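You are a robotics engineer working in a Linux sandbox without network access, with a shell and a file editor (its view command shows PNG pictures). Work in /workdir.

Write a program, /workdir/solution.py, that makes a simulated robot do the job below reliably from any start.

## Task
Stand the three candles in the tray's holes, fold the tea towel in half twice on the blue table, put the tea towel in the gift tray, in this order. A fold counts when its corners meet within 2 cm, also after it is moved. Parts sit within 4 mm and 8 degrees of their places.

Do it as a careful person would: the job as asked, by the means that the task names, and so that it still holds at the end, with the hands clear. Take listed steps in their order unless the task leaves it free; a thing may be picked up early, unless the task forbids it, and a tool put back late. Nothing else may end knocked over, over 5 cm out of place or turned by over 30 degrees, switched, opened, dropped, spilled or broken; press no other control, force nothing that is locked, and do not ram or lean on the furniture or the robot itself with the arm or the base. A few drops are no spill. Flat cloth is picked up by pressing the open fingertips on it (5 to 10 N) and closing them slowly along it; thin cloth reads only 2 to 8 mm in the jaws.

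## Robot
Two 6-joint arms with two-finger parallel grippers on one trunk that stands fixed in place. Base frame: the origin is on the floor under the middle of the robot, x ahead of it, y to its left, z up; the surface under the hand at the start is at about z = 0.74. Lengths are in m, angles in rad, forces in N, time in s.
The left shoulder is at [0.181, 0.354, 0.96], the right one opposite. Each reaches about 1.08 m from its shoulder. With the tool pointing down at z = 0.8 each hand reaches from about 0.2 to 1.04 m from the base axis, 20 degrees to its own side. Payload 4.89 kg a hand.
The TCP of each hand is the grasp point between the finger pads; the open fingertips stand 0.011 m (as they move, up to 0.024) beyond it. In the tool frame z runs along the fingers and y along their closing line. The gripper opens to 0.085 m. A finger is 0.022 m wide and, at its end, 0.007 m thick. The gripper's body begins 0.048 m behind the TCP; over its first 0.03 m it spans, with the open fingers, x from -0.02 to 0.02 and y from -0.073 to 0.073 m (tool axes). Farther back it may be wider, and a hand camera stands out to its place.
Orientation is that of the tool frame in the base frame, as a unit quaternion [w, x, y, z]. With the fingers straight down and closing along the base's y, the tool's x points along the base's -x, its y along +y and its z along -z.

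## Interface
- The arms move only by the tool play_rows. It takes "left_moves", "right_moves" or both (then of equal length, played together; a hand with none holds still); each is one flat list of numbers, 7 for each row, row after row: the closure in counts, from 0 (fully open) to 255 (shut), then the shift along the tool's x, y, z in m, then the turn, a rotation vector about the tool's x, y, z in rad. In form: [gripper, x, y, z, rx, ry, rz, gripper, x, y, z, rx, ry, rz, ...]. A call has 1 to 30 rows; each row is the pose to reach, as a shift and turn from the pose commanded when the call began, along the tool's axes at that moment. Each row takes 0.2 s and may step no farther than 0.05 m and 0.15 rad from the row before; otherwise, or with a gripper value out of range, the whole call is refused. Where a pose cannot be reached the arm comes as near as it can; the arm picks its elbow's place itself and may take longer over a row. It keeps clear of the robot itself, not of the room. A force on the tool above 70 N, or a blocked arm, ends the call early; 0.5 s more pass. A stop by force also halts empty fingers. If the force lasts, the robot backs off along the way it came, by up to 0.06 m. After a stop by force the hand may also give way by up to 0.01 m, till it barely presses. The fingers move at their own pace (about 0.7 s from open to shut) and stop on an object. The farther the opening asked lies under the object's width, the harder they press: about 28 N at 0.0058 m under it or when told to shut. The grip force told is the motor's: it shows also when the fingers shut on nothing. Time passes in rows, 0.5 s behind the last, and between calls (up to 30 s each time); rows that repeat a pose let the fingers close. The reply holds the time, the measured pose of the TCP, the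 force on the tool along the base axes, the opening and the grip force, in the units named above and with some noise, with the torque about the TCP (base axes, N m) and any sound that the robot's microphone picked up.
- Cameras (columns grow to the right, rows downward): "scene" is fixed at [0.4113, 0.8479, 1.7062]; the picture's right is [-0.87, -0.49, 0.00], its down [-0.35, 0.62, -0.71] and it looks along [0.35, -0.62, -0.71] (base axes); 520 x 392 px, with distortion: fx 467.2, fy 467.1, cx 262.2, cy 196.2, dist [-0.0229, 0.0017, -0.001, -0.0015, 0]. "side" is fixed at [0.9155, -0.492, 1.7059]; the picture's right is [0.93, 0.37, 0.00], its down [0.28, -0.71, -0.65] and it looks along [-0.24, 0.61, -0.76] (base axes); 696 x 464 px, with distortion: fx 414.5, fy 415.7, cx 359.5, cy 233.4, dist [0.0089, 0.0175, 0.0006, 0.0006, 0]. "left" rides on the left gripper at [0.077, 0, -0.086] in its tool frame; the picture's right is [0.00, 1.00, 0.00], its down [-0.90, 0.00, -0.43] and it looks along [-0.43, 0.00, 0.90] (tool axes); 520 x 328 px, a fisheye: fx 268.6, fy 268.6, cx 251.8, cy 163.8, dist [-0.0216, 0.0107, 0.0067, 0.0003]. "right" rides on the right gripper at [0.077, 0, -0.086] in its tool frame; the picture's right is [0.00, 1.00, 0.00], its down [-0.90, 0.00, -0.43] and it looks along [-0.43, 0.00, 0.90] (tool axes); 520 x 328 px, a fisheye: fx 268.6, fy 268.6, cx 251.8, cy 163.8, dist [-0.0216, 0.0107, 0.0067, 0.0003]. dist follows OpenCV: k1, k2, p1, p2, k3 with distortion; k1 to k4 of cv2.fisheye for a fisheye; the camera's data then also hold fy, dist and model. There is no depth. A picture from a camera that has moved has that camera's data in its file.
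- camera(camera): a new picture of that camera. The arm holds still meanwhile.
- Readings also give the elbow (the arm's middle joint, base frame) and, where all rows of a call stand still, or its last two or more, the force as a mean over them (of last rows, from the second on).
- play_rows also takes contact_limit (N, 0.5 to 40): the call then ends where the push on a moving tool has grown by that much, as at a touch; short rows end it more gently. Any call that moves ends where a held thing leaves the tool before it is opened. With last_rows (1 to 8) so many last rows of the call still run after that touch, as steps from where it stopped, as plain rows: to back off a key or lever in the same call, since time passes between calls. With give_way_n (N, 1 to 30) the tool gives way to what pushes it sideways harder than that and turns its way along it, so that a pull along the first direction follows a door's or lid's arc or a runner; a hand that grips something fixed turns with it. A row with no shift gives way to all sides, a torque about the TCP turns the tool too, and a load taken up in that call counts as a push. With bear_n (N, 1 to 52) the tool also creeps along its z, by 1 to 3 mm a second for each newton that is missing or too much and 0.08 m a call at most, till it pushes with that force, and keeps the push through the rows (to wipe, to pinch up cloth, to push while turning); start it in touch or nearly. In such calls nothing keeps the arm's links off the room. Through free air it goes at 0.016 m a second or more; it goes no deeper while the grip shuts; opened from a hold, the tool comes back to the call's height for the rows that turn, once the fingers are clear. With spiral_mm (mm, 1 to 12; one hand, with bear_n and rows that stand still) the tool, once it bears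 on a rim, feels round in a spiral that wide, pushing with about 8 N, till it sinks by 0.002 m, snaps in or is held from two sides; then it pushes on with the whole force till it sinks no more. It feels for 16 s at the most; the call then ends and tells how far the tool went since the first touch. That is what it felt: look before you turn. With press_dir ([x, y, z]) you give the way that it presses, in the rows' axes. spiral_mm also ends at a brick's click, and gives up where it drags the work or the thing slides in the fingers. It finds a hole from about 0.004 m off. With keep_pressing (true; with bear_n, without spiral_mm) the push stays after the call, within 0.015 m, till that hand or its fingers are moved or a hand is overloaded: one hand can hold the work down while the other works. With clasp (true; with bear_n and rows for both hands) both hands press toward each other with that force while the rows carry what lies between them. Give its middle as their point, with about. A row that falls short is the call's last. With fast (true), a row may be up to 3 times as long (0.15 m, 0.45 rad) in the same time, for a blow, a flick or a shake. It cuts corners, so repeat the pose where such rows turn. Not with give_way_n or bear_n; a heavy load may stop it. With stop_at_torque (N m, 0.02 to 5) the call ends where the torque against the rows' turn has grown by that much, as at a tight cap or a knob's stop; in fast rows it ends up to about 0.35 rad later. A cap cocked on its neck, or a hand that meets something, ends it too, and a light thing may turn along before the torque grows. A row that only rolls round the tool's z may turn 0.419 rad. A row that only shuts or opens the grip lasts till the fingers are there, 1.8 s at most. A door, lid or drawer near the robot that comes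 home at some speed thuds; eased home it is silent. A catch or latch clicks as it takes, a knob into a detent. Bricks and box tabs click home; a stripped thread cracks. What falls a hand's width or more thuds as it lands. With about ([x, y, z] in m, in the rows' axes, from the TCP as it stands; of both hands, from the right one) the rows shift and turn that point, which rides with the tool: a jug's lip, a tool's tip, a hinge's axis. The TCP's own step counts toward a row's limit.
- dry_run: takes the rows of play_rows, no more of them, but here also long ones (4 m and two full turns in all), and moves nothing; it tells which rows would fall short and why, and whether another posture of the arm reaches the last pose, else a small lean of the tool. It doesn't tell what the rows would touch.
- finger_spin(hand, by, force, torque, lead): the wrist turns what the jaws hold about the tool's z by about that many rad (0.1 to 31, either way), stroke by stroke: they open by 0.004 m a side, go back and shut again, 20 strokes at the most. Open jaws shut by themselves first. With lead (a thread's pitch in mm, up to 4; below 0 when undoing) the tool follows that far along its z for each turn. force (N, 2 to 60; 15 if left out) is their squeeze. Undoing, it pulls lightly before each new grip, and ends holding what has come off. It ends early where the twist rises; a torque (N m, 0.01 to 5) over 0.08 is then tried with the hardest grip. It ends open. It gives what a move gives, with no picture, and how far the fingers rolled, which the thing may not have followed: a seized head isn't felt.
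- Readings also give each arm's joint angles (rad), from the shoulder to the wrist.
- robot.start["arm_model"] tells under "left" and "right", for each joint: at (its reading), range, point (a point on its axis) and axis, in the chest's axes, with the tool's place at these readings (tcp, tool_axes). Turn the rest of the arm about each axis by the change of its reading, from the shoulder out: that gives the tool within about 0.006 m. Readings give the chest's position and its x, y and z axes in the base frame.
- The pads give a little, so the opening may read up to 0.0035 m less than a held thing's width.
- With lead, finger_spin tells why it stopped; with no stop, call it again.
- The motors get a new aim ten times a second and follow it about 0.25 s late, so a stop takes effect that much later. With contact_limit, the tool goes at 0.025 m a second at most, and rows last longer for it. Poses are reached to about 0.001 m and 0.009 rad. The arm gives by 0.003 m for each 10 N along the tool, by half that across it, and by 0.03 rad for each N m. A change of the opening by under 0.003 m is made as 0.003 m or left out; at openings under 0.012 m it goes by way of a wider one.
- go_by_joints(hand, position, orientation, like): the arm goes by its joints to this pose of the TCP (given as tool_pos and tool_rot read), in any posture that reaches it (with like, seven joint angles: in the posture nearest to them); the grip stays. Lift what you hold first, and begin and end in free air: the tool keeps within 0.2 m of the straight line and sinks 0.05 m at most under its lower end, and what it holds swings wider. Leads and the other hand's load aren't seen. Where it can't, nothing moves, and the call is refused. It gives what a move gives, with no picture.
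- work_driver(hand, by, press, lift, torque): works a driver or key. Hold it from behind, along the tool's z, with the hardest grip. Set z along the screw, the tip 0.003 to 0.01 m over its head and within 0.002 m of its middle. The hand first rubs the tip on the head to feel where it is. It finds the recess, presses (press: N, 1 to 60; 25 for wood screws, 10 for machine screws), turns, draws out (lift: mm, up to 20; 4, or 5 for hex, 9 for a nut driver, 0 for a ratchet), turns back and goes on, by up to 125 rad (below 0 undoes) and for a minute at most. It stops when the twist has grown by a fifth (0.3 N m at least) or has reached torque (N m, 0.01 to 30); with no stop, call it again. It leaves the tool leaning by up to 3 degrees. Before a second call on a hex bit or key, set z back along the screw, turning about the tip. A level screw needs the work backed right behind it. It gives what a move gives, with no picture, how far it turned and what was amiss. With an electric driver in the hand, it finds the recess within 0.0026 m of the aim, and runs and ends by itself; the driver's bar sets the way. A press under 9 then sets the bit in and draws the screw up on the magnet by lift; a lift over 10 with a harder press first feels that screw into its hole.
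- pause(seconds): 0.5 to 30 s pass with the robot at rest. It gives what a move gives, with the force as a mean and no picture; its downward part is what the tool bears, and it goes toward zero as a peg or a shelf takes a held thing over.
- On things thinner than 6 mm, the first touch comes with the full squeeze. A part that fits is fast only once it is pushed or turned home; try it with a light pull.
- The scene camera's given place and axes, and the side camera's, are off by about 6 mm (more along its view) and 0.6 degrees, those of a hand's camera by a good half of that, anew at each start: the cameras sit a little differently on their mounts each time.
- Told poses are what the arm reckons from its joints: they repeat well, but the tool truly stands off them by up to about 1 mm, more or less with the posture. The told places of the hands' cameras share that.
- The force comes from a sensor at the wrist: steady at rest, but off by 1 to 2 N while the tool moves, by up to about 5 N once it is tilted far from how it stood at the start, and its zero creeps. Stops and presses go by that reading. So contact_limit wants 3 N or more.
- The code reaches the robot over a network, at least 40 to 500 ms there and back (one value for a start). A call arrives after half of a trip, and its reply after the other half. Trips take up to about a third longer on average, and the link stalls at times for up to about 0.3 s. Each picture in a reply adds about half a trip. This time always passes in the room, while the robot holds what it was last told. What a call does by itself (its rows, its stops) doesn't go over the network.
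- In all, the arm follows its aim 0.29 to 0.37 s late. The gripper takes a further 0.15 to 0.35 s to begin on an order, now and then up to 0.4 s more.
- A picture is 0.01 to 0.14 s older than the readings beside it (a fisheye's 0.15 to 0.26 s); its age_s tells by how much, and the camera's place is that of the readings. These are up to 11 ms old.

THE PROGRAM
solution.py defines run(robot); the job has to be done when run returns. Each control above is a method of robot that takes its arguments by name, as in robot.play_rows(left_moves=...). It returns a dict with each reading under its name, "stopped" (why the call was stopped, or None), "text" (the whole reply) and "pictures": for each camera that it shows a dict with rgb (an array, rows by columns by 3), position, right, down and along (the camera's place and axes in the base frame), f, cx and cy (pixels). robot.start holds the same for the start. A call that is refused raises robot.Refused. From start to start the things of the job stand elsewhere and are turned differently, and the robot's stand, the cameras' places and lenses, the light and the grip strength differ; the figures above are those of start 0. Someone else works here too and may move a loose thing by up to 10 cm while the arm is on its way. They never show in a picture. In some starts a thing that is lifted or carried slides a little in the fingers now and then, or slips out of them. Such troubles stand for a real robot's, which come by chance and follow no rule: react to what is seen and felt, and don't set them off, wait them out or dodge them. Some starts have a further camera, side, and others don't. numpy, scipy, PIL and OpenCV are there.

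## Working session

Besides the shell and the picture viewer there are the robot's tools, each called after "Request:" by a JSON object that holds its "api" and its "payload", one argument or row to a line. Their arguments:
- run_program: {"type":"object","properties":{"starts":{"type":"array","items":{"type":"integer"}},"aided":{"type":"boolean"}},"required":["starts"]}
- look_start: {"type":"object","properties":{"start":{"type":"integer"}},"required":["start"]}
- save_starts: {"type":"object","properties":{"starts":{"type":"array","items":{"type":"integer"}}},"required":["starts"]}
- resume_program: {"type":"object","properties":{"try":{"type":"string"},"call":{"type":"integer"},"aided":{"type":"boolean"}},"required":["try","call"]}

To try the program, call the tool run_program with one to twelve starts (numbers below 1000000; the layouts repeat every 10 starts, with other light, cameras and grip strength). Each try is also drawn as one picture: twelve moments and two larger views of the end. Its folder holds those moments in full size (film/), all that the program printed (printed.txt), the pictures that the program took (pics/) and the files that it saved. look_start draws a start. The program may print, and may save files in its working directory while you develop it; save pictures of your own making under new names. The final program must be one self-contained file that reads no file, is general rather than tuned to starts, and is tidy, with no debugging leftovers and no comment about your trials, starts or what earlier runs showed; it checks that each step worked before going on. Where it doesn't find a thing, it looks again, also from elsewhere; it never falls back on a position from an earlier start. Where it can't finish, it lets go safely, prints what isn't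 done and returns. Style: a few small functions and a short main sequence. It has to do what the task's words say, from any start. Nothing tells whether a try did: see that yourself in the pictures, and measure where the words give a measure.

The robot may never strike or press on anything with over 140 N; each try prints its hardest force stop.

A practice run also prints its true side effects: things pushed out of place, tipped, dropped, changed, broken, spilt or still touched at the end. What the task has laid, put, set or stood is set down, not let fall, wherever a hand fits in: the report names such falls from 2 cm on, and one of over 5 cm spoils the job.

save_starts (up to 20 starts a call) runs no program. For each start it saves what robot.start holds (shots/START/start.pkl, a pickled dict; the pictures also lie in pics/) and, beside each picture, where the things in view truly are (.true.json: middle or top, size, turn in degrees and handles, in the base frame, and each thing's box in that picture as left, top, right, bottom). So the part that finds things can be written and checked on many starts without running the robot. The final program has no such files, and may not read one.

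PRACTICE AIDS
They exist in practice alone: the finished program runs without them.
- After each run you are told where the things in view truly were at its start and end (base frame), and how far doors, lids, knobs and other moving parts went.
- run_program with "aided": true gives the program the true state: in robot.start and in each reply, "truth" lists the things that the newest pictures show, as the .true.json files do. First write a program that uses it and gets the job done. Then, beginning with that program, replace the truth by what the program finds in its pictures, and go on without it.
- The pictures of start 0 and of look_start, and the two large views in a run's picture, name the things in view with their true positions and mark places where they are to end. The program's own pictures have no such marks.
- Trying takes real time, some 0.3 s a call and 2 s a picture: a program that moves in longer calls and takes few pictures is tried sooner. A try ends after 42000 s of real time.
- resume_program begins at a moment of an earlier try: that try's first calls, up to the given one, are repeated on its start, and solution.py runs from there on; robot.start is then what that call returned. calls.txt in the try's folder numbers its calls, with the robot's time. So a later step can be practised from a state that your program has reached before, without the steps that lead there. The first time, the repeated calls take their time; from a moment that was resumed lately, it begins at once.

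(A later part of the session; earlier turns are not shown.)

```bash
cd /workdir; cat src/core.py src/view.py src/scene.py
```

```text
import time, pickle
import contextlib
import itertools
import re

import cv2
import numpy as np
from scipy import ndimage, optimize, spatial
from scipy.spatial.transform import Rotation
np.set_printoptions(precision=4, suppress=True)

HANDS = ("left", "right")
OTHER = {"left": "right", "right": "left"}
SIDE = {"left": 1, "right": -1}
TABLE_Z = 0.74
JAW_SPAN = 0.085
CAMERA_MOUNT = np.array([0.077, 0.0, -0.086])
WRIST_OFFSET = 0.134  # from the plane in which the arm bends, towards the other arm


def unit(v):
    return np.asarray(v, float) / np.linalg.norm(v)


def wrap(angle, period=2 * np.pi):
    return (angle + period / 2) % period - period / 2


def heading(v):
    return np.arctan2(v[1], v[0])


def towards(angle):
    return np.array([np.cos(angle), np.sin(angle)])


def across(v):
    return np.array([-v[1], v[0]])


def pose_at(place, yaw, tilt=0.0, roll=0.0):
    """The fingers close at right angles to the direction yaw; they lean towards it by tilt and to its left by roll."""
    return np.array([*place, yaw, tilt, roll])


def axes(pose):
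    return Rotation.from_euler("ZXY", [pose[3], pose[5], np.pi - pose[4]]).as_matrix()


def arm_base(hand):
    return np.array([0.06, 0.42 * SIDE[hand], 0.96])


def bearing(hand, xy):
    return heading(np.asarray(xy)[:2] - arm_base(hand)[:2])


def distance_to(hand, xy):
    return np.linalg.norm(np.asarray(xy)[..., :2] - arm_base(hand)[:2], axis=-1)


def near_bearing(hand, xy, yaw, period=2 * np.pi):
    """The same direction (or line, with a period of pi) as yaw, with the wrist turned least."""
    return bearing(hand, xy) + wrap(yaw - bearing(hand, xy), period)


def swing(hand, xy):
    """The direction in which the arm stretches when its wrist is above xy."""
    x, y = np.moveaxis(xy[..., :2] - arm_base(hand)[:2], -1, 0)
    return np.arctan2(y, x) + SIDE[hand] * np.arcsin(np.minimum(WRIST_OFFSET / np.hypot(x, y), 1))


def spare_reach(hand, pose):
    """How far the arm is from being stretched out or doubled up; negative where it can't take the pose."""
    tool = axes(pose)
    wrist = pose[:3] - 0.242 * tool[:, 2]
    normal = np.append(across(towards(swing(hand, wrist))), 0)
    link = np.cross(tool[:, 2], normal)
    roll = np.arctan2(normal @ tool[:, 0], normal @ tool[:, 1])
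    if abs(roll) > 2.95 or np.linalg.norm(link) < 0.3:
        return -1.0
    forearm_end = wrist - 0.1 * unit(link) - arm_base(hand)
    return min(0.817 - np.sqrt(max(forearm_end @ forearm_end - WRIST_OFFSET ** 2, 0)), distance_to(hand, wrist) - 0.25)


def arm_gap(places):
    """How far the arms keep apart, seen from above, with the hands at these places; negative where they cross."""
    gaps = []
    for hand in HANDS:
        x, y = np.moveaxis(places[OTHER[hand]][..., :2] - places[hand][..., :2], -1, 0)
        cos, sin = towards(swing(hand, places[hand]))
        gaps.append(np.where(x * cos + y * sin > 0, np.hypot(x, y), SIDE[hand] * (x * sin - y * cos)))
    return np.minimum(*gaps)


def within_reach(hand, pose, spare=0.008):
    """This pose, drawn in towards the shoulder as far as the arm's reach needs."""
    inwards = np.r_[-towards(bearing(hand, pose)), 0, 0, 0, 0]
    nearer = (pose + shift * inwards for shift in np.arange(0, 0.3, 0.004))
    return next((near for near in nearer if spare_reach(hand, near) > spare), pose)


def rest_pose(hand, direction=0.0):
    """Out of the other arm's way: in this direction from the hand's own shoulder, or straight ahead of it."""
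    direction = SIDE[hand] * max(SIDE[hand] * direction, 0.1)
    return pose_at((*(arm_base(hand)[:2] + 0.5 * towards(direction)), TABLE_Z + 0.3), direction)


class Stuck(Exception):
    """An empty hand didn't get to where it was sent."""


def in_rows(paths, speed):
    """Cuts the hands' paths, which have equally many poses, into steps that a row can take."""
    steps = np.abs(np.diff(list(paths.values()), axis=1))
    cost = np.maximum(np.linalg.norm(steps[..., :3], axis=2) / (0.2 * speed), np.linalg.norm(steps[..., 3:], axis=2) / 0.145)
    counts = np.maximum(np.ceil(cost.max(axis=0) - 1e-6), 1).astype(int)
    return {hand: np.vstack([path[0], *(np.linspace(a, b, n + 1)[1:] for a, b, n in zip(path, path[1:], counts))])
            for hand, path in paths.items()}


class Arms:
    """Moves the hands along straight lines and keeps the newest readings."""

    def __init__(self, robot):
        self.robot, self.readings = robot, robot.start
        self.aim = {hand: self.pose(hand) for hand in HANDS}
        self.jaws = {hand: (0.0 if self.readings[hand + "_grip_force"] > 8 else min(self.width(hand), JAW_SPAN)) for hand in HANDS}
        self.commanded = {hand: self.frame(hand) for hand in HANDS}
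        self.t0 = time.time()
        self.truth = robot.start.get("truth")
        self.calls = 0
        self.tag = ""
        self.rest = {hand: rest_pose(hand) for hand in HANDS}
        self.mount = {}

    def frame(self, hand):
        w, x, y, z = self.readings[hand + "_tool_rot"]
        return np.array(self.readings[hand + "_tool_pos"]), Rotation.from_quat([x, y, z, w]).as_matrix()

    def pose(self, hand):
        place, tool = self.frame(hand)
        yaw, roll, pitch = Rotation.from_matrix(tool).as_euler("ZXY")
        return pose_at(place, near_bearing(hand, place, yaw), wrap(np.pi - pitch), roll)

    def width(self, hand):
        return self.readings[hand + "_grip_width"]

    def force(self, hand):
        return np.array(self.readings.get(hand + "_mean force", self.readings[hand + "_wrist_force"]))

    def play(self, rows, **options):
        """rows: for each hand a list of (pose, opening). Returns why the call stopped, if it did."""
        moves = {}
        for hand, steps in rows.items():
            place, tool = self.commanded[hand]
            moves[hand + "_moves"] = [
                float(number) for pose, opening in steps
                for number in (round(255 * (1 - opening / JAW_SPAN)), *(tool.T @ (pose[:3] - place)),
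                               *Rotation.from_matrix(tool.T @ axes(pose)).as_rotvec())]
        self.readings = self.robot.play_rows(**moves, **options)
        self.calls += 1
        for hand, steps in rows.items():
            self.aim[hand], self.jaws[hand] = steps[-1]
            self.commanded[hand] = self.aim[hand][:3], axes(self.aim[hand])
            place, tool = self.frame(hand)
            off = np.linalg.norm(place - self.aim[hand][:3])
            if off > 0.0012 or np.abs(tool - self.commanded[hand][1]).max() > 0.008:
                self.aim[hand], self.commanded[hand] = self.pose(hand), (place, tool)
            if not options and (off > 0.012 or self.readings["stopped"]):  # dev
                self.log(f"SHORT {off:.3f} " + self.readings["text"].split("clock")[0][:300].replace("\n", " | "), hand)  # dev
        return self.readings["stopped"]

    def move(self, paths, speed=0.24, jaws=None, cloth=False, **options):
        """Takes each hand through its poses, all in step; jaws: openings to take on the way.
        With cloth, it goes on where the robot stops for a lost load: one layer reads like none."""
        legs = max(map(len, paths.values()))
        paths = in_rows({hand: [self.aim[hand], *path] + [path[-1]] * (legs - len(path)) for hand, path in paths.items()}, speed)
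        paths = in_rows({hand: [path[0], *(within_reach(hand, pose, 0) for pose in path[1:])] for hand, path in paths.items()}, speed)
        opening = {**self.jaws, **(jaws or {})}
        rows = {hand: [(pose, opening[hand]) for pose in path[1:]] for hand, path in paths.items()}
        for first in range(0, max(map(len, rows.values())), 30):
            stopped = self.play({hand: steps[first:first + 30] for hand, steps in rows.items()}, **options)
            if stopped and cloth and "left the tool" in stopped:
                done = first + int(re.search(r"row (\d+)", self.readings["text"])[1])
                rest = {hand: [pose for pose, _ in steps[min(done, len(steps) - 1):]] for hand, steps in rows.items()}
                return self.move(rest, speed, jaws, cloth, **options)
            if stopped:
                return stopped
        return None

    def grip(self, openings, rows=1, **options):
        """Brings the jaws to these openings in so many rows."""
        return self.play({hand: [(self.aim[hand], w) for w in np.linspace(self.jaws[hand], opening, rows + 1)[1:]]
                          for hand, opening in openings.items()}, **options)

    def look(self, hand):
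        """A new view from this hand's camera; the first one also finds how the camera sits on its mount."""
        reply = self.robot.camera(camera=hand)
        picture, (place, tool) = reply["pictures"][hand], self.frame(hand)
        if hand not in self.mount and self.width(hand) > 0.08:
            error, clarity = mount_error(View(picture), place, tool, self.width(hand))
            if clarity > 0.5:
                self.mount[hand] = error
        view = View(picture, tool @ self.mount.get(hand, np.zeros(3)))
        view.hide_fingers(place, tool, self.width(hand))
        self.calls += 1  # dev
        self.truth = reply.get("truth") or self.truth  # dev
        ok, png = cv2.imencode(".png", picture["rgb"])  # dev
        with open("views.pkl", "ab") as f:  # dev
            pickle.dump(dict(call=self.calls, hand=hand, pic={**picture, "rgb": png}, shift=view.position - picture["position"], truth=reply.get("truth"), poses={h: self.pose(h) for h in HANDS}, widths={h: self.width(h) for h in HANDS}, tag=self.tag), f)  # dev
        return view

    def text(self):
        return " | ".join(l for l in self.readings["text"].split("\n") if not l.startswith(("left", "right", "chest", "clock")))

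    def thing(self, name):
        return [x for x in self.truth if x["name"] == name]

    def log(self, msg="", *hands):
        l = self.readings
        with open("log.txt", "a") as f:
            print(f"#{self.calls} [{time.time()-self.t0:.0f}s clk {l['clock']:.1f}] {msg}", *(f"{h[0]}:{np.round(self.pose(h),3)} w={l[h+'_grip_width']:.4f} F={np.round(self.force(h),1)}" for h in hands), file=f)


def view_pose(hand, target, distance, yaw=None, slant=0.2, offset=0.2):
    """The steepest reachable pose whose camera has the target in the clear part of its picture."""
    yaw = bearing(hand, target) if yaw is None else yaw
    for slant in np.arange(slant, 1.2, 0.05):
        pose = pose_at(target, yaw, slant - offset)
        sight = np.array([*(np.sin(slant) * towards(yaw)), -np.cos(slant)])
        pose[:3] = target - distance * sight - axes(pose) @ CAMERA_MOUNT
        if spare_reach(hand, pose) > 0.02:
            return pose
    return None


class View:
    """A picture with its camera's geometry."""

    def __init__(self, picture, shift=(0, 0, 0)):
        self.rgb = np.asarray(picture["rgb"], np.float32)
        self.lens = picture
        self.axes = np.array([picture["right"], picture["down"], picture["along"]], float)
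        self.position = np.array(picture["position"], float) + shift
        self.clear = np.ones(self.rgb.shape[:2], np.float32)

    def hide_fingers(self, place, tool, width):
        """Marks the pixels that the hand's own fingers cover, and those outside the lens's circle."""
        pad, tip = width / 2, 0.026 - 1.8 * width ** 2
        finger = np.array([[x * half, y, z] for x in (-1, 1) for half, y, z in (
            (0.013, pad - 0.002, tip), (0.013, pad + 0.01, tip), (0.02, pad + 0.04, tip - 0.035),
            (0.02, pad - 0.002, -0.045), (0.02, pad + 0.06, -0.06))])
        for side in (1, -1):
            outline = cv2.convexHull(np.int32(self.pixels(place + finger * [1, side, 1] @ tool.T)))
            cv2.fillConvexPoly(self.clear, outline, 0)
        rows, columns = np.indices(self.clear.shape)
        self.clear[(np.hypot(columns - self.lens["cx"], rows - self.lens["cy"]) > 1.05 * self.lens["f"])
                   | (rows > 0.9 * len(rows))] = 0

    def pixels(self, points):
        """Where points of the base frame appear: (column, row)."""
        lens = self.lens
        x, y, z = np.moveaxis((np.asarray(points, float) - self.position) @ self.axes.T, -1, 0)
        off_axis = np.hypot(x, y) + 1e-12
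        angle = np.arctan2(off_axis, z)
        k = list(lens.get("dist", [0] * 5))
        if lens.get("model") == "fisheye":
            offset = angle * np.polyval([k[3], k[2], k[1], k[0], 1], angle ** 2)
        else:
            offset = np.tan(np.minimum(angle, 1.2))
            offset = offset * np.polyval([k[4], k[1], k[0], 1], offset ** 2)
        return np.stack([lens["cx"] - 0.5 + lens["f"] * offset * x / off_axis,
                         lens["cy"] - 0.5 + lens.get("fy", lens["f"]) * offset * y / off_axis], -1)

    def sample(self, image, points, outside=0):
        """The image's values at the places where these points appear."""
        spots = self.pixels(points).astype(np.float32)
        values = cv2.remap(image, spots.reshape(-1, spots.shape[-2], 2), None, cv2.INTER_LINEAR,
                           borderValue=(outside,) * 4)
        return values.reshape(spots.shape[:-1] + image.shape[2:])

    def excess(self, more, less):
        """By what share one colour channel exceeds another, at each pixel."""
        a, b = self.rgb[..., "rgb".index(more)], self.rgb[..., "rgb".index(less)]
        return (a - b) / (a + b + 8)

    def blue(self):
        """From 0 to 1: how much each pixel looks like the table top."""
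        return np.clip(np.minimum(self.excess("b", "r") / 0.14, self.excess("g", "r") / 0.08), 0, 1)

    def pink(self):
        """From 0 to 1: how much each pixel looks like the tray's insert or the towel's stripes."""
        return np.clip(np.minimum(self.excess("r", "g") / 0.3, self.excess("b", "g") / 0.08 + 0.3), 0, 1)

    def amber(self):
        """From 0 to 1: how much each pixel looks like the candles' glass."""
        return np.clip(np.minimum((self.excess("r", "g") - 0.15) / 0.06, (self.excess("g", "b") - 0.01) / 0.08), 0, 1)


def at_height(xy, z):
    xy = np.asarray(xy, float)
    return np.concatenate([xy, np.full(xy.shape[:-1] + (1,), z)], -1)


def best_shift(score, dimensions, span, steps=9):
    """The shift within +-span with the highest score (which takes many shifts at once), and that score."""
    grid = np.stack(np.meshgrid(*[np.linspace(-1, 1, steps)] * dimensions), -1).reshape(-1, dimensions)
    shift = np.zeros(dimensions)
    while span > 0.0002:
        scores = score(shift + span * grid)
        shift, span = shift + span * grid[scores.argmax()], span * 2.5 / (steps - 1)
    return shift, scores.max()


def mount_error(view, place, tool, width):
    """How far the hand's camera sits from its told place (tool axes), from the outline of the open fingers."""
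    def outline(grow):
        side, tip, pad = 0.011 + grow, 0.011 + grow, width / 2 - grow
        corners = np.array([[-side, pad, -0.012], [-side, pad, tip], [side, pad, tip],
                            [side, pad + 0.007 + 2 * grow, tip], [side, pad + 0.007 + 2 * grow, 0.002]])
        finger = np.vstack([np.linspace(a, b, 14)[2:-2] for a, b in zip(corners, corners[1:])])
        return place + np.vstack([finger, finger * [1, -1, 1]]) @ tool.T

    shade = np.log(cv2.GaussianBlur(view.rgb[..., 2], (0, 0), 0.8) + 40)

    def contrast(shifts):
        moved = (shifts @ tool.T)[:, None]
        step = view.sample(shade, outline(0.0006) - moved) - view.sample(shade, outline(-0.0006) - moved)
        return np.tanh(step / 0.4).mean(axis=1)

    return best_shift(contrast, 3, 0.01, 21)


def circle(radius, count=48):
    return radius * towards(np.linspace(0, 2 * np.pi, count, endpoint=False)).T


def fit_disc(view, around, guess, radius, z, span=0.012):
    """The middle of a level disc that shows as a gap in the image `around`, and how clear its rim is."""
    def contrast(shifts):
        middles = (guess + shifts)[:, None]
        outer, inner = (view.sample(around, at_height(middles + circle(radius + d), z)) for d in (0.002, -0.002))
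        return (outer - inner).mean(axis=1)

    shift, clarity = best_shift(contrast, 2, span, 13)
    return guess + shift, clarity


CANDLE_RADIUS, CANDLE_HEIGHT = 0.022, 0.071
TRAY_FLOOR, INSERT_TOP, TRAY_RIM = TABLE_Z + 0.005, TABLE_Z + 0.025, TABLE_Z + 0.04
HOLE_RADIUS, HOLE_PITCH = 0.023, 0.074


class Frame:
    """Plane coordinates: v runs along `deep`, and u to the left of it."""

    def __init__(self, origin, deep):
        self.origin, self.deep, self.left = np.array(origin, float), unit(deep), across(unit(deep))
        self.yaw = heading(deep)

    def at(self, u, v):
        return self.origin + np.multiply.outer(u, self.left) + np.multiply.outer(v, self.deep)

    def uv(self, xy):
        return (np.asarray(xy)[..., :2] - self.origin) @ np.array([self.left, self.deep]).T

    def grid(self, u_range, v_range, step):
        return self.at(*np.meshgrid(np.arange(*u_range, step), np.arange(*v_range, step)))


def disc(radius):
    """A round kernel with this radius in pixels."""
    size = 2 * int(round(radius)) + 1
    return cv2.getStructuringElement(cv2.MORPH_ELLIPSE, (size, size))


def opened(mask, radius):
    return cv2.morphologyEx(mask.astype(np.uint8), cv2.MORPH_OPEN, disc(radius)) > 0


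def closed(mask, radius):
    return cv2.morphologyEx(mask.astype(np.uint8), cv2.MORPH_CLOSE, disc(radius)) > 0


def largest(mask):
    labels, count = ndimage.label(mask)
    return labels == 1 + np.bincount(labels.ravel(), minlength=2)[1:].argmax()


def bounding_box(points):
    """Middle, direction of the long side, length and width of the smallest rectangle round these points."""
    corners = cv2.boxPoints(cv2.minAreaRect(np.float32(points))).astype(float)
    short, long = sorted((corners[1] - corners[0], corners[2] - corners[1]), key=np.linalg.norm)
    return corners.mean(axis=0), unit(long + 1e-9), np.linalg.norm(long), np.linalg.norm(short)


def table_points(views):
    """The places in the table's plane that show the blue top."""
    grid = Frame((0, 0), (1, 0)).grid((-1.6, 1.6), (-0.6, 1.6), 0.005)
    blue = np.max([view.sample(view.blue(), at_height(grid, TABLE_Z)) for view in views], axis=0)
    return grid[largest(opened(blue > 0.5, 3))]


def find_table(views):
    """A frame at the middle of the table's near edge, or None."""
    points = table_points(views)
    if len(points) < 8000:
        return None
    middle, lengthwise, length, depth = bounding_box(points)
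    deep = across(lengthwise) * np.sign(across(lengthwise) @ middle)
    table = Frame(middle - deep * depth / 2, deep)
    table.length, table.depth = length, depth
    return table


def table_grid(table, step, margin=0.0):
    return table.grid((-table.length / 2 + margin, table.length / 2 - margin), (margin, table.depth - margin), step)


def find_tray(view, table):
    """A frame at the middle hole of the insert, with the open part of the tray towards -v; or None."""
    grid = table_grid(table, 0.002)
    pink = opened(view.sample(view.pink(), at_height(grid, INSERT_TOP)) > 0.6, 2)
    insert = largest(closed(pink, 8)) & pink
    if insert.sum() < 1200:
        return None
    middle, row, length, width = bounding_box(grid[insert])
    if not (0.2 < length < 0.26 and 0.055 < width < 0.13):
        return None
    sides = [Frame(middle, sign * across(row)) for sign in (1, -1)]
    wood = view.excess("g", "b")
    return max(sides, key=lambda tray: view.sample(wood, at_height(tray.grid((-0.08, 0.08), (-0.12, -0.07), 0.01),
                                                                   TRAY_FLOOR)).mean())


def in_tray(tray, xy, margin=0.0):
    u, v = np.moveaxis(tray.uv(xy), -1, 0)
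    return (np.abs(u) < 0.118 + margin) & (v < 0.046 + margin) & (v > -0.334 - margin)


def on_tray_floor(tray, xy, margin=0.0):
    u, v = np.moveaxis(tray.uv(xy), -1, 0)
    return (np.abs(u) < 0.11 - margin) & (v < -0.046 - margin) & (v > margin - 0.328)


def tray_in_place(view, tray):
    """Whether the insert's front edge shows where it was, from end to end."""
    def pinkness(v, outside):
        return view.sample(view.pink(), at_height(tray.at(np.linspace(-0.102, 0.102, 30), v), INSERT_TOP), outside)

    view.dev = np.sort(pinkness(-0.031, 1))[1], np.sort(pinkness(-0.06, 0))[-2]  # dev
    return np.sum(pinkness(-0.031, 1) < 0.4) < 2 and np.sum(pinkness(-0.06, 0) > 0.6) < 2


def lid_surround(view):
    """An image that is low on the candles' gold lids and high on the table."""
    return -np.clip(view.excess("r", "b"), -0.15, 0.15) / 0.3


def is_lid(view, middle, z):
    """Whether an even gold disc shows here."""
    lid = at_height(middle + np.vstack([circle(0.006), circle(0.012), circle(0.017)]), z)
    red, yellow = (view.sample(view.excess(*pair), lid) for pair in ("rg", "gb"))
    return np.mean((np.abs(red - 0.055) < 0.07) & (yellow > 0) & (yellow < 0.42)) > 0.85 and np.mean(yellow > 0.07) > 0.3


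def find_candles(view, table, tray):
    """The candles that stand on the table, clearest first."""
    step, top = 0.002, TABLE_Z + CANDLE_HEIGHT
    grid = table.grid((-table.length / 2, table.length / 2), (-0.02, table.depth - 0.12), step)
    surround, blue = lid_surround(view), view.blue()
    radii = np.hypot(*np.mgrid[-14:15, -14:15]) * step
    inner, outer = (np.abs(radii - CANDLE_RADIUS - d) < 0.0015 for d in (-0.003, 0.003))
    rim = cv2.filter2D(view.sample(surround, at_height(grid, top)), -1, outer / outer.sum() - inner / inner.sum())
    peaks = (rim == ndimage.maximum_filter(rim, 31)) & (rim > 0.3) & ~in_tray(tray, grid, 0.01)
    candles = []
    for spot in grid[peaks][np.argsort(-rim[peaks])]:
        middle, _ = fit_disc(view, surround, spot, CANDLE_RADIUS - 0.001, top, 0.004)
        beside = view.sample(blue, at_height(middle + circle(0.031), top)) > 0.5
        if is_lid(view, middle, top) and (beside & np.roll(beside, len(beside) // 2)).mean() > 0.06:
            candles.append(middle)
    return candles


def find_fallen(view, table, tray):
    """The likeliest candle that lies on its side: how like one it is, its middle and the way to its foot; or None."""
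    grid = table_grid(table, 0.003, 0.012)
    amber, blue = view.amber() * view.clear, view.blue()
    glass = opened(view.sample(amber, at_height(grid, TABLE_Z + 1.6 * CANDLE_RADIUS)) > 0.5, 1)
    pale = np.clip(1 - np.abs(view.excess("r", "b")) / 0.2, 0, 1) * (1 - blue) * view.clear
    labels, count = ndimage.label(glass)
    fits = []
    for index in np.argsort(-np.bincount(labels.ravel())[1:])[:4] + 1:
        spot = grid[labels == index].mean(axis=0)
        z = (TRAY_FLOOR if in_tray(tray, spot) else TABLE_Z) + CANDLE_RADIUS

        def likeness(shifts):
            """shifts: x, y and a hundredth of the foot's direction."""
            foot = towards(100 * shifts[:, 2] + turn).T[:, None]
            middle = (spot + shifts[:, :2])[:, None] + offset * foot

            def band(image, lengthwise, sideways, lift):
                a, b = (np.ravel(values)[:, None] for values in np.meshgrid(lengthwise, sideways))
                points = at_height(middle + a * foot + b * foot[..., ::-1] * [-1, 1], z + lift)
                return view.sample(image, points).mean(axis=1)

            top, whole = ([-0.012, -0.004, 0.004, 0.012], 0.018), np.linspace(-0.028, 0.028, 6)
            return (band(amber, [0.019, 0.025, 0.031], *top) + band(pale, [-0.008, 0, 0.008], *top)
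                    + 0.5 * (band(amber, [-0.021], *top) - band(amber, [-0.032], *top))
                    + band(blue, whole, [-0.026, 0.026], 0) - band(blue, whole, [-0.018, 0.018], 0)
                    + 0.5 * (band(blue, [-0.04, 0.04], *top) - band(blue, [-0.032, 0.032], *top)))

        offset = -0.025
        for turn in np.arange(0, 2 * np.pi, 0.6):
            shift, score = best_shift(likeness, 3, 0.008, 7)
            foot = towards(100 * shift[2] + turn)
            fits.append((score, spot + shift[:2] + offset * foot, foot))
    return max(fits, key=lambda fit: fit[0], default=None)


def held_lid_height(view, pose):
    """How high the lid of the candle between the fingers is, from where its far rim shows."""
    heights = pose[2] + np.arange(-0.02, 0.03, 0.001)
    rim = pose[:2] + CANDLE_RADIUS * towards(pose[3])
    gold = view.sample(view.excess("g", "b"), np.column_stack([np.tile(rim, (len(heights), 1)), heights]))
    return heights[np.cumsum(np.sign(gold - 0.09)).argmax()]
```

Request:
{"api": "resume_program", "payload": {
  "try": "013_start76",
  "call": 122,
  "aided": true
}}

```text
start 76: the program crashed; ended at 332 s after 28 calls; force stops 0; side effects: none; picture: runs/019_start76/film.png
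truly, at the start (base frame, m): amber candle middle [0.86, 0.249, 0.775], turned -47.0 degrees; amber candle middle [0.982, 0.296, 0.775], turned 72.0 degrees; amber candle middle [0.778, 0.225, 0.775], turned -70.0 degrees; tea towel middle [0.774, -0.097, 0.763], its own corners [[0.892, -0.006, 0.741], [0.829, -0.137, 0.741], [0.655, -0.161, 0.741], [0.755, -0.02, 0.774]], 24% lying open; blue table top [0.93, -0.13, 0.74], turned -90.0 degrees; gift tray top [0.775, -0.465, 0.745], turned -90.0 degrees
truly, at the end (base frame, m): amber candle middle [0.96, -0.465, 0.78], turned -99.0 degrees; amber candle middle [0.958, -0.391, 0.78], turned 22.0 degrees; amber candle middle [0.959, -0.538, 0.78], turned -119.0 degrees; tea towel middle [0.687, -0.171, 0.744], its own corners [[0.796, -0.255, 0.741], [0.806, -0.245, 0.749], [0.814, -0.246, 0.746], [0.812, -0.243, 0.743]], 26% lying open; blue table top [0.93, -0.13, 0.74], turned -90.0 degrees; gift tray top [0.775, -0.465, 0.745], turned -90.0 degrees; gift tray middle [0.815, -0.465, 0.76], turned -90.0 degrees
Traceback (most recent call last):
  File "solution.py", line 1590, in run
    take_overhang(arms, brink, 0, "N")
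    ~~~~~~~~~~~~~^^^^^^^^^^^^^^^^^^^^^
  File "solution.py", line 1562, in take_overhang
    arms.play({"right": [(level_pose(brink, u, -0.006, 0.003 - 0.57 * w, w), w) for w in openings]})
    ~~~~~~~~~^^^^^^^^^^^^^^^^^^^^^^^^^^^^^^^^^^^^^^^^^^^^^^^^^^^^^^^^^^^^^^^^^^^^^^^^^^^^^^^^^^^^^^^
  File "solution.py", line 161, in play
    self.readings = self.robot.play_rows(**moves, **options)
                    ~~~~~~~~~~~~~~~~~~~~^^^^^^^^^^^^^^^^^^^^
Refused: row 1 steps farther than a row can; nothing moved
```

```bash
cd /workdir; cat src/towelsee.py src/towel.py
```

```text
TOWEL_LENGTH, TOWEL_WIDTH = 0.494, 0.354
STRIPES = (0.021, 0.038)  # from the short edges


class Corner:
    """A corner of the towel, with the directions in which its long and its short edge leave it."""

    def __init__(self, place, long, short, likeness=0.0):
        self.place, self.long, self.short, self.likeness = place, long, short, likeness
        self.inward = unit(long + short)


def blunt_corner(place, inward, likeness):
    return Corner(place, unit(inward + across(inward)), unit(inward - across(inward)), likeness)


def colour_map(view, points):
    """How much warmer, redder and yellower than the bare table these points look."""
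    colours = np.array([view.sample(view.excess(*pair), points) for pair in ("rb", "rg", "gb")])
    bare = colours[0] < -0.08
    return colours - (np.median(colours[:, bare], axis=1)[:, None, None] if bare.any() else 0)


class Cloth:
    """The towel as it shows from above, put together from the nearest of the views at each place."""

    STEP = 0.002

    def __init__(self, scene, views):
        self.table, self.views, self.grid = scene.table, views, table_grid(scene.table, self.STEP, 0.012)
        floor = on_tray_floor(scene.tray, self.grid)
        points = np.dstack([self.grid, np.where(floor, TRAY_FLOOR, TABLE_Z) + 0.003])
        nearness = np.array([view.sample(view.clear, points) / np.sum((points - view.position) ** 2, axis=-1)
                             for view in views])
        best = nearness.argmax(axis=0)
        self.rgb = np.choose(best[..., None], [view.sample(view.rgb, points) for view in views])  # dev
        warmth, red, yellow = np.choose(best, [colour_map(view, points) for view in views])
        covered = (nearness.max(axis=0) > 0.5) & (np.maximum(warmth / 0.225, red / 0.2) > 0.55)
        wooden = np.abs(yellow - 0.28) < 0.12
        covered &= ~in_tray(scene.tray, self.grid, 0.025) | (floor & ~wooden)
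        covered[covered] = scene.fixtures.query(self.grid[covered], distance_upper_bound=0.02)[0] > 0.01
        inside = ndimage.binary_fill_holes(largest(opened(covered, 1)))
        warmth, red = (image - np.median(image[inside | ~inside.any()]) for image in (warmth, red))
        self.mask, self.red = np.float32(inside), np.float32(np.clip(red / 0.14, 0, 1))
        self.printed = self.mask * ((warmth > 0.12) | (red > 0.09))
        self.points, self.rim = self.grid[inside], self.grid[inside & ~ndimage.binary_erosion(inside)]
        self.share = len(self.points) * self.STEP ** 2 / (TOWEL_LENGTH * TOWEL_WIDTH)
        self.corners = self.find_corners() if len(self.points) else []

    def at(self, image, xy):
        """The values of one of this map's images at these places."""
        u, v = np.moveaxis(self.table.uv(xy) - self.table.uv(self.grid[0, 0]), -1, 0) / self.STEP
        return ndimage.map_coordinates(image, [v, u], order=1)

    def extent(self, start, direction):
        """How far the cloth goes on from start in this direction."""
        lines = Frame(start, direction).grid((-0.015, 0.016), (0.0005, 0.5), 0.001)
        return 0.001 * np.median(self.at(self.mask, lines).sum(axis=0))

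    def corner_likeness(self, places, long, short):
        """From 0 to 1: how well the outline and the stripes fit corners that lie flat."""
        def mean(image, a, b):
            a, b = (np.ravel(values)[:, None, None] for values in np.meshgrid(a, b))
            return self.at(image, places + a * long + b * short).mean(axis=0)

        along, stripes = np.linspace(0.005, 0.055, 6), np.array(STRIPES)
        edges = [mean(self.mask, *inner) - mean(self.mask, *outer)
                 for inner, outer in (((0.004, along), (-0.004, along)), ((along, 0.004), (along, -0.004)))]
        gaps = np.array([0.01, stripes.mean(), 0.049])
        striped = np.max([mean(self.red, stripes + off, along) - mean(self.red, gaps + off, along)
                          for off in (-0.002, 0, 0.002)], axis=0)
        return (edges[0] + edges[1] + 2 * striped) / 4

    def find_corners(self):
        """The corners that lie flat and free, clearest first."""
        tips = self.rim[self.at(cv2.blur(self.mask, (15, 15)), self.rim) < 0.42]
        inward = heading((self.at(self.mask, tips[:, None] + circle(0.025)) @ circle(1)).T)
        found = []
        for turn, side in itertools.product(np.radians(np.arange(-15, 16, 5)), (np.pi / 4, -np.pi / 4)):
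            long, short = towards(inward + turn - side).T, towards(inward + turn + side).T
            places = tips - 0.001 * (long + short)
            found += [Corner(*fit) for fit in zip(places, long, short, self.corner_likeness(places, long, short)) if fit[3] > 0.7]
        corners = []
        for corner in sorted(found, key=lambda corner: -corner.likeness):
            if all(np.linalg.norm(corner.place - other.place) > 0.03 for other in corners):
                corners.append(corner)
        return corners

    def handles(self):
        """The corners; then the places where the outline juts out: the sharper and more striped, the likelier."""
        kernel = np.float32(disc(0.04 / self.STEP))
        cover = self.at(cv2.filter2D(self.mask, -1, kernel / kernel.sum()), self.rim)
        stripes = self.grid[self.mask * cv2.morphologyEx(self.red, cv2.MORPH_TOPHAT, disc(3)) > 0.4]
        handles = list(self.corners)
        for share, place in sorted(zip(cover, self.rim), key=lambda entry: entry[0]):
            if share < 0.44 and all(np.linalg.norm(place - handle.place) > 0.045 for handle in handles):
                inward = unit(self.points[np.linalg.norm(self.points - place, axis=1) < 0.05].mean(axis=0) - place + 1e-9)
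                striped = min(np.sum(np.linalg.norm(stripes - place, axis=1) < 0.05) / 40, 1)
                handles.append(blunt_corner(place, inward, 0.35 * min((0.5 - share) / 0.25, 1) + 0.25 * striped))
        return handles

    def overlaid(self, corner):
        """Higher where another layer lies across this corner's long edge: its print shows in the edge's plain margin."""
        def cost(slant):
            def mean(image, insets, length):
                a, b = (values[..., None] for values in np.meshgrid(np.arange(0.05, length, 0.004), insets))
                return self.at(image, corner.place + a * corner.long + (b + slant * a) * corner.short).mean()

            outline = mean(self.mask, 0.004, 0.11) - mean(self.mask, -0.004, 0.11)
            return mean(self.printed, np.arange(0.004, 0.03, 0.004), 0.36) + 0.3 * (1 - outline)

        return min(map(cost, np.arange(-0.14, 0.15, 0.02)))

    def long_edges(self):
        """Pairs of handles at the ends of a long edge, those that lie most freely first."""
        handles, pairs = self.handles(), []
        for corner in self.corners:
            end = corner.place + (TOWEL_LENGTH - 0.025) * corner.long
            other = min(handles, key=lambda handle: np.linalg.norm(handle.place - end))
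            if np.linalg.norm(other.place - end) < 0.11:
                pairs.append((corner, other))
        return sorted(pairs, key=lambda pair: self.overlaid(pair[0]) - 0.1 * pair[1].likeness)

    def long_edge(self):
        """A frame at the middle of a long edge that lies straight between two corners, v into the cloth; or None."""
        for first, second in itertools.combinations(self.corners, 2):
            span = second.place - first.place
            if (abs(np.linalg.norm(span) - TOWEL_LENGTH) < 0.02 and first.short @ second.short > 0.9
                    and min(first.long @ unit(span), -second.long @ unit(span)) > 0.95):
                return Frame(first.place + span / 2, across(span) * np.sign(across(span) @ first.short))
        return None


FINGER = 0.0245  # the shut fingertips beyond the grasp point
CLOTH_Z = TABLE_Z + 0.001
DIAGONAL = np.hypot(TOWEL_LENGTH, TOWEL_WIDTH)
RUN_UP = 0.1  # how much farther than its length the cloth is drawn while it is laid


def tip_pose(xy, height, yaw, tilt=0.0, roll=0.0):
    """The pose that has the lowest edge of the shut fingertips this high above the cloth on the table."""
    pose = pose_at((*xy, CLOTH_Z + height + 0.011 * abs(np.sin(tilt)) + 0.008 * abs(np.sin(roll))), yaw, tilt, roll)
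    pose[:3] -= FINGER * axes(pose)[:, 2]
    return pose


def fingertips(pose):
    return (pose[:3] + FINGER * axes(pose)[:, 2])[:2]


def finger_retreat(opening):
    """How much shorter the fingers are at this opening than when shut."""
    return 1.6 * opening ** 2


def reach_tip(hand, xy, height, yaw, tilt=None, roll=None):
    """The pose with the fingertips at this point. What isn't given of tilt and roll is as small as the reach allows."""
    free = np.array([tilt is None, roll is None])
    helpful = unit(free * towards(bearing(hand, xy) - yaw + 1e-9)) * np.sign(distance_to(hand, xy) - 0.5)
    poses = (tip_pose(xy, height, yaw, *np.where(free, lean * helpful, (tilt or 0, roll or 0)))
             for lean in np.arange(0, 0.6 + min(7 * height, 0.7), 0.05))
    return within_reach(hand, max(poses, key=lambda pose: min(spare_reach(hand, pose), 0.01)))


def reach_margin(hand, xy, height=0.0):
    """Roughly how much farther out or in the fingertips could go at this height above the table."""
    distance = distance_to(hand, xy)
    return np.minimum(np.interp(height, [0, 0.1, 0.35, 0.62], [1.04, 1.09, 1.09, 1.0]) - distance, distance - 0.3)


def free_margin(scene, xy):
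    """How far these points are from the tray's side of the table and from the things at the back."""
    beside = scene.tray.uv(xy)[..., 0] * np.sign(scene.tray.uv(scene.table.origin)[0]) - 0.158
    return np.minimum(beside, scene.fixtures.query(xy, distance_upper_bound=0.08)[0] - 0.03)


def edge_margin(scene, xy):
    u, v = np.moveaxis(scene.table.uv(xy), -1, 0)
    return np.minimum(scene.table.length / 2 - np.abs(u), np.minimum(v, scene.table.depth - v)) - 0.012


class Lane(Frame):
    """Where hanging cloth is laid down: it will cover v from -length to 0. holds: the u of each hand."""

    def __init__(self, origin, deep, length, holds, over_edge, score=0.0):
        super().__init__(origin, deep)
        self.length, self.holds, self.over_edge, self.score = length, holds, over_edge, score

    def way(self, rest, sweep):
        """Place (v) and height of the fingertips. The lower edge is swept back by the table's edge or by its top."""
        start, length = -self.length - RUN_UP, self.length
        touch = (start, sweep) if self.over_edge else (0.03 - length, length - 0.035)
        return [(start, length + 0.025), touch, (-0.06, 0.03), (0, rest)]


def find_lane(scene, length, width, holds, then=(), yaw=None, ahead=None, over_edge=0.3):
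    """The best lane for cloth of this size. then: (hand, u, v) that is to be well within reach afterwards;
    yaw: the line along which it needs no turning of the cloth; ahead: the direction that it is to have, roughly;
    over_edge: the merit of drawing the cloth up over the table's near edge."""
    middles, turns = table_grid(scene.table, 0.02).reshape(-1, 2), scene.table.yaw + np.radians(np.arange(0, 360, 7.5))
    middles = middles[free_margin(scene, middles) > 0]
    origin, deep = np.repeat(middles, len(turns), axis=0), np.tile(towards(turns).T, (len(middles), 1))
    left, sides, start = deep[:, ::-1] * [-1, 1], np.linspace(-width / 2, width / 2, 4), -length - RUN_UP
    laid = np.array([origin + u * left + v * deep for u in sides for v in np.linspace(-length, 0.02, 5)])
    hung = np.array([origin + u * left + start * deep for u in sides])
    room = np.min([*free_margin(scene, laid), *edge_margin(scene, laid), *(free_margin(scene, hung) + 0.03)], axis=0)
    beyond = scene.table.uv(hung)[..., 1].max(axis=0) < -0.045
    merit = 2 * np.minimum(room, 0.03) + np.where(beyond, over_edge, -0.3 * (edge_margin(scene, hung).min(axis=0) < 0))
    merit -= 0 if yaw is None else 0.03 * np.abs(left @ towards(yaw))
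    merit -= 0 if ahead is None else np.maximum(0.6 - deep @ ahead, 0)
    scores = []
    for sign in (1, -1):
        ends = [{hand: origin + sign * u * left + v * deep for hand, u in holds.items()} for v in (start, 0)]
        reach = np.min([reach_margin(hand, places[hand], height) for places, height in zip(ends, (length, 0)) for hand in holds]
                       + [reach_margin(hand, origin + sign * u * left + v * deep) - 0.08 for hand, u, v in then], axis=0)
        apart = np.min([arm_gap(places) for places in ends], axis=0) - 0.2 if len(holds) == 2 else 1
        scores.append(merit + np.minimum(reach, 0.1) + 0.5 * np.minimum(apart, 0.1)
                      + 20 * np.minimum(np.minimum(room, reach), np.minimum(apart, 0)))
        scene.dev = getattr(scene, "dev", [])[-1:] + [(room, reach, apart + 0 * room)]  # dev
    mirrored, best = np.unravel_index(np.argmax(scores), np.shape(scores))
    lane = Lane(origin[best], deep[best], length, {hand: -u if mirrored else u for hand, u in holds.items()}, beyond[best], np.max(scores))
    lane.info = f"{np.round(scene.table.uv(origin[best]), 2)} {np.degrees(wrap(heading(deep[best]) - scene.table.yaw)):.0f} room {room[best]:.3f} reach {scene.dev[mirrored][1][best]:.3f} apart {scene.dev[mirrored][2][best]:.2f} edge {lane.over_edge}"  # dev
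    return lane


def press_on(arms, poses, opening):
    """Sets the open fingertips down on the cloth under these poses."""
    go(arms, {hand: raised(pose, pose[2] + 0.025) for hand, pose in poses.items()}, opening)
    for hand, pose in poses.items():
        arms.move({hand: [raised(pose, pose[2] - 0.016)]}, contact_limit=4)


def pinch(arms, poses, opening):
    """Presses the open fingertips on the cloth under these poses and shuts them along it."""
    press_on(arms, poses, opening)
    arms.move({hand: [raised(arms.aim[hand], arms.aim[hand][2] - 0.0015)] for hand in poses})
    rise = max(finger_retreat(opening) - 0.006, 0)
    arms.play({hand: [(raised(arms.aim[hand], arms.aim[hand][2] + share * rise), (1 - share) * opening)
                      for share in (1 / 3, 2 / 3, 1)] for hand in poses})
    arms.log(f"pinched {opening}", *poses)  # dev


def lift(arms, places, height, yaws, tilt=None):
    """Raises the held cloth till it hangs, and takes each hand over its place."""
    ways = {}
    for hand, there in places.items():
        start = arms.aim[hand]
        here = fingertips(start)
        ways[hand] = [within_reach(hand, raised(start, start[2] + 0.03))] + [
            reach_tip(hand, here + share * (there - here), rise * height, start[3] + share * (yaws[hand] - start[3]), tilt)
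            for share, rise in ((0.1, 0.5), (0.4, 1), (0.7, 1), (1, 1))]
    arms.move(ways, cloth=True)
    arms.log("lifted", *places)  # dev


def hand_gap(arms):
    return fingertips(arms.pose("left")) - fingertips(arms.pose("right"))


def stretch(arms, most):
    """Moves the hands apart till the cloth between them is taut. Returns their distance then, or None."""
    shift = np.r_[unit(hand_gap(arms)) * (most - np.linalg.norm(hand_gap(arms))) / 2, 0, 0, 0, 0]
    ends = {hand: [within_reach(hand, arms.aim[hand] + SIDE[hand] * shift)] for hand in HANDS}
    taut = arms.move(ends, cloth=True, contact_limit=3)
    arms.log(f"taut {np.linalg.norm(hand_gap(arms)):.3f} {bool(taut)}", *HANDS)  # dev
    return np.linalg.norm(hand_gap(arms)) if taut else None


def lay(arms, lane, way, yaws, tilt=None, speed=0.2):
    """Lays the hanging cloth down, drawing it along so that its lower edge trails."""
    arms.move({hand: [reach_tip(hand, lane.at(u, v), height, yaws[hand], tilt) for v, height in way]
               for hand, u in lane.holds.items()}, speed, cloth=True)
    arms.log("laid", *lane.holds)  # dev


def release(arms, strokes, opening=0.04):
    """Opens the fingers and draws each hand off by its stroke, which lays the pinched fold flat."""
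    arms.grip(dict.fromkeys(strokes, opening))
    arms.move({hand: [within_reach(hand, arms.aim[hand] + np.r_[stroke, rise, 0, 0, 0]) for rise in (0.002, 0.06)]
               for hand, stroke in strokes.items()}, speed=0.12)


def see_towel(arms, scene, attempt=0):
    """The cloth as both hands see it from above the free part of the table."""
    middle = scene.table.at(0.15, 0.2)
    return Cloth(scene, survey(arms, middle, (scene.table.yaw + heading(middle)) / 2, attempt, 0.56))


def see_closer(arms, scene, cloth, places):
    """The same cloth, with each hand's place seen from near by."""
    targets = {hand: at_height(xy, TABLE_Z) for hand, xy in places.items()}
    return Cloth(scene, cloth.views + look_at(arms, targets, 0.36, slant=0.15, offset=0.2))


CORNER_INSET, CORNER_OPENING = 0.04, 0.06


def grip_point(corner):
    return corner.place + CORNER_INSET * corner.inward


def pinchable(scene, hand, corner):
    xy = grip_point(corner)
    return (reach_margin(hand, xy) > -0.03 and edge_margin(scene, xy) > 0.015 and scene.fixtures.query(xy)[0] > 0.01
            and (on_tray_floor(scene.tray, xy, 0.06) or not in_tray(scene.tray, xy, 0.04)))


def corner_grip(hand, corner):
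    """The pose that pinches this corner along its middle line, the cloth on the side of the other hand."""
    xy = grip_point(corner)
    turn = np.clip(wrap(heading(corner.inward) + SIDE[hand] * np.pi / 2 - bearing(hand, xy)), -2.6, 2.6)
    for share in (1, 0.75, 0.5, 0.25, 0):
        askew = wrap(turn, np.pi) * (1 - share)
        pose = reach_tip(hand, xy, 0, bearing(hand, xy) + np.clip(turn - askew, -2.6, 2.6), roll=0)
        if np.linalg.norm(fingertips(pose) - xy) < 0.001:
            return pose
    return reach_tip(hand, xy, 0, bearing(hand, xy), roll=0)


def share_out(scene, pairs):
    """The first of these pairs of handles that the two hands can pinch together, by hands; or None."""
    for pair in pairs:
        for grips in (dict(zip(HANDS, pair)), dict(zip(HANDS, pair[::-1]))):
            if (all(pinchable(scene, hand, corner) for hand, corner in grips.items())
                    and arm_gap({hand: grip_point(corner) for hand, corner in grips.items()}) > 0.2):
                return grips
    return None


def far_pairs(handles):
    """Pairs of handles that lie far apart, the likeliest to be corners first."""
    def length(pair):
        return np.linalg.norm(pair[0].place - pair[1].place)

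    pairs = [pair for pair in itertools.combinations(handles, 2) if length(pair) > 0.38]
    return sorted(pairs, key=lambda pair: -pair[0].likeness - pair[1].likeness - 3 * min(length(pair), 0.52))


def single_grip(scene, cloth):
    """The likeliest corner that a hand can pinch, or else a place on the cloth's outline or inside it; by hand."""
    inner = [blunt_corner(place, unit(cloth.points.mean(axis=0) - place + 1e-9), likeness)
             for places, likeness in ((cloth.rim[::20], 0), (cloth.points[::200], -0.1)) for place in places]
    choices = [(hand, handle) for handle in cloth.handles() + inner for hand in HANDS if pinchable(scene, hand, handle)]
    handy = max(HANDS, key=lambda hand: trail_lane(scene, hand).score)
    return dict(sorted(choices, key=lambda choice: choice[1].likeness + 0.5 * (choice[0] == handy))[-1:])


def trail_lane(scene, hand):
    return find_lane(scene, DIAGONAL - 0.04, 0.16, {hand: 0}, [(OTHER[hand], 0, -0.55)],
                     ahead=np.array([0, SIDE[hand]]), over_edge=-0.3)


def trail(arms, scene, hand):
    """Lays the cloth that hangs from one hand out in a line. Returns where its held end is."""
    lane = trail_lane(scene, hand)
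    arms.log(f"trail {hand} {lane.info}")  # dev
    yaws = {hand: near_bearing(hand, lane.origin, lane.yaw - SIDE[hand] * np.pi / 2)}
    lift(arms, {hand: lane.at(0, -lane.length - RUN_UP)}, lane.length + 0.025, yaws)
    lay(arms, lane, lane.way(0.002, lane.length / 2), yaws)
    release(arms, {hand: 0.035 * lane.deep})
    return [lane.origin]


def spread_lane(scene, length, gap):
    """The lane for cloth that hangs this far down from two points this far apart."""
    return find_lane(scene, length, gap + 0.09, {hand: SIDE[hand] * (gap - 0.008) / 2 for hand in HANDS},
                     [(hand, SIDE[hand] * min(gap, 0.45) / 2, -length) for hand in HANDS])


def side_yaws(lane):
    return dict.fromkeys(HANDS, heading(-across(lane.left * np.sign(lane.holds["left"]))))


def spread(arms, scene, length):
    """Stretches the cloth between the hands and lays it down. Returns where its held ends are."""
    lane, slack = spread_lane(scene, length, 0.42), np.linalg.norm(hand_gap(arms)) - 0.015
    lift(arms, {hand: lane.at(np.sign(u) * slack / 2, -0.22) for hand, u in lane.holds.items()}, 0.38, side_yaws(lane))
    if gap := stretch(arms, DIAGONAL - 0.03):
        lane = spread_lane(scene, length, gap)
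    arms.log(f"spread {lane.info}")  # dev
    way = [(0.05 - length, length + 0.07), *lane.way(0.002, length / 2)]
    lay(arms, lane, way, side_yaws(lane))
    release(arms, {hand: 0.035 * unit(lane.deep + np.sign(u) * lane.left) for hand, u in lane.holds.items()})
    return [lane.at(u, 0) for u in lane.holds.values()]


def open_out(arms, scene, cloth, last):
    """One step towards a flat towel: by a long edge, else by the ends of a trail, else by one corner.
    last: where the points lie that were held in the step before; returns those of this step."""
    def held_last(corner):
        return any(np.linalg.norm(corner.place - place) < 0.1 for place in last)

    edges = [pair for pair in cloth.long_edges() if cloth.share > 0.45 and not all(map(held_last, pair))]
    by_edge = share_out(scene, edges)
    grips = by_edge or (len(last) == 1 and share_out(scene, far_pairs(cloth.handles()))) or single_grip(scene, cloth)
    if not grips:
        return []
    arms.log(f"chosen {'E' if by_edge else ''}" + " ".join(f"{h[0]}{np.linalg.norm(cloth.true[:, :2] - k.place, axis=1).argmin()}:{k.likeness:.2f}/{1000 * np.linalg.norm(cloth.true[:, :2] - k.place, axis=1).min():.0f}" for h, k in grips.items()))  # dev
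    pinch(arms, {hand: corner_grip(hand, corner) for hand, corner in grips.items()}, CORNER_OPENING)
    return spread(arms, scene, 0.33 if by_edge else 0.3) if len(grips) == 2 else trail(arms, scene, *grips)
```

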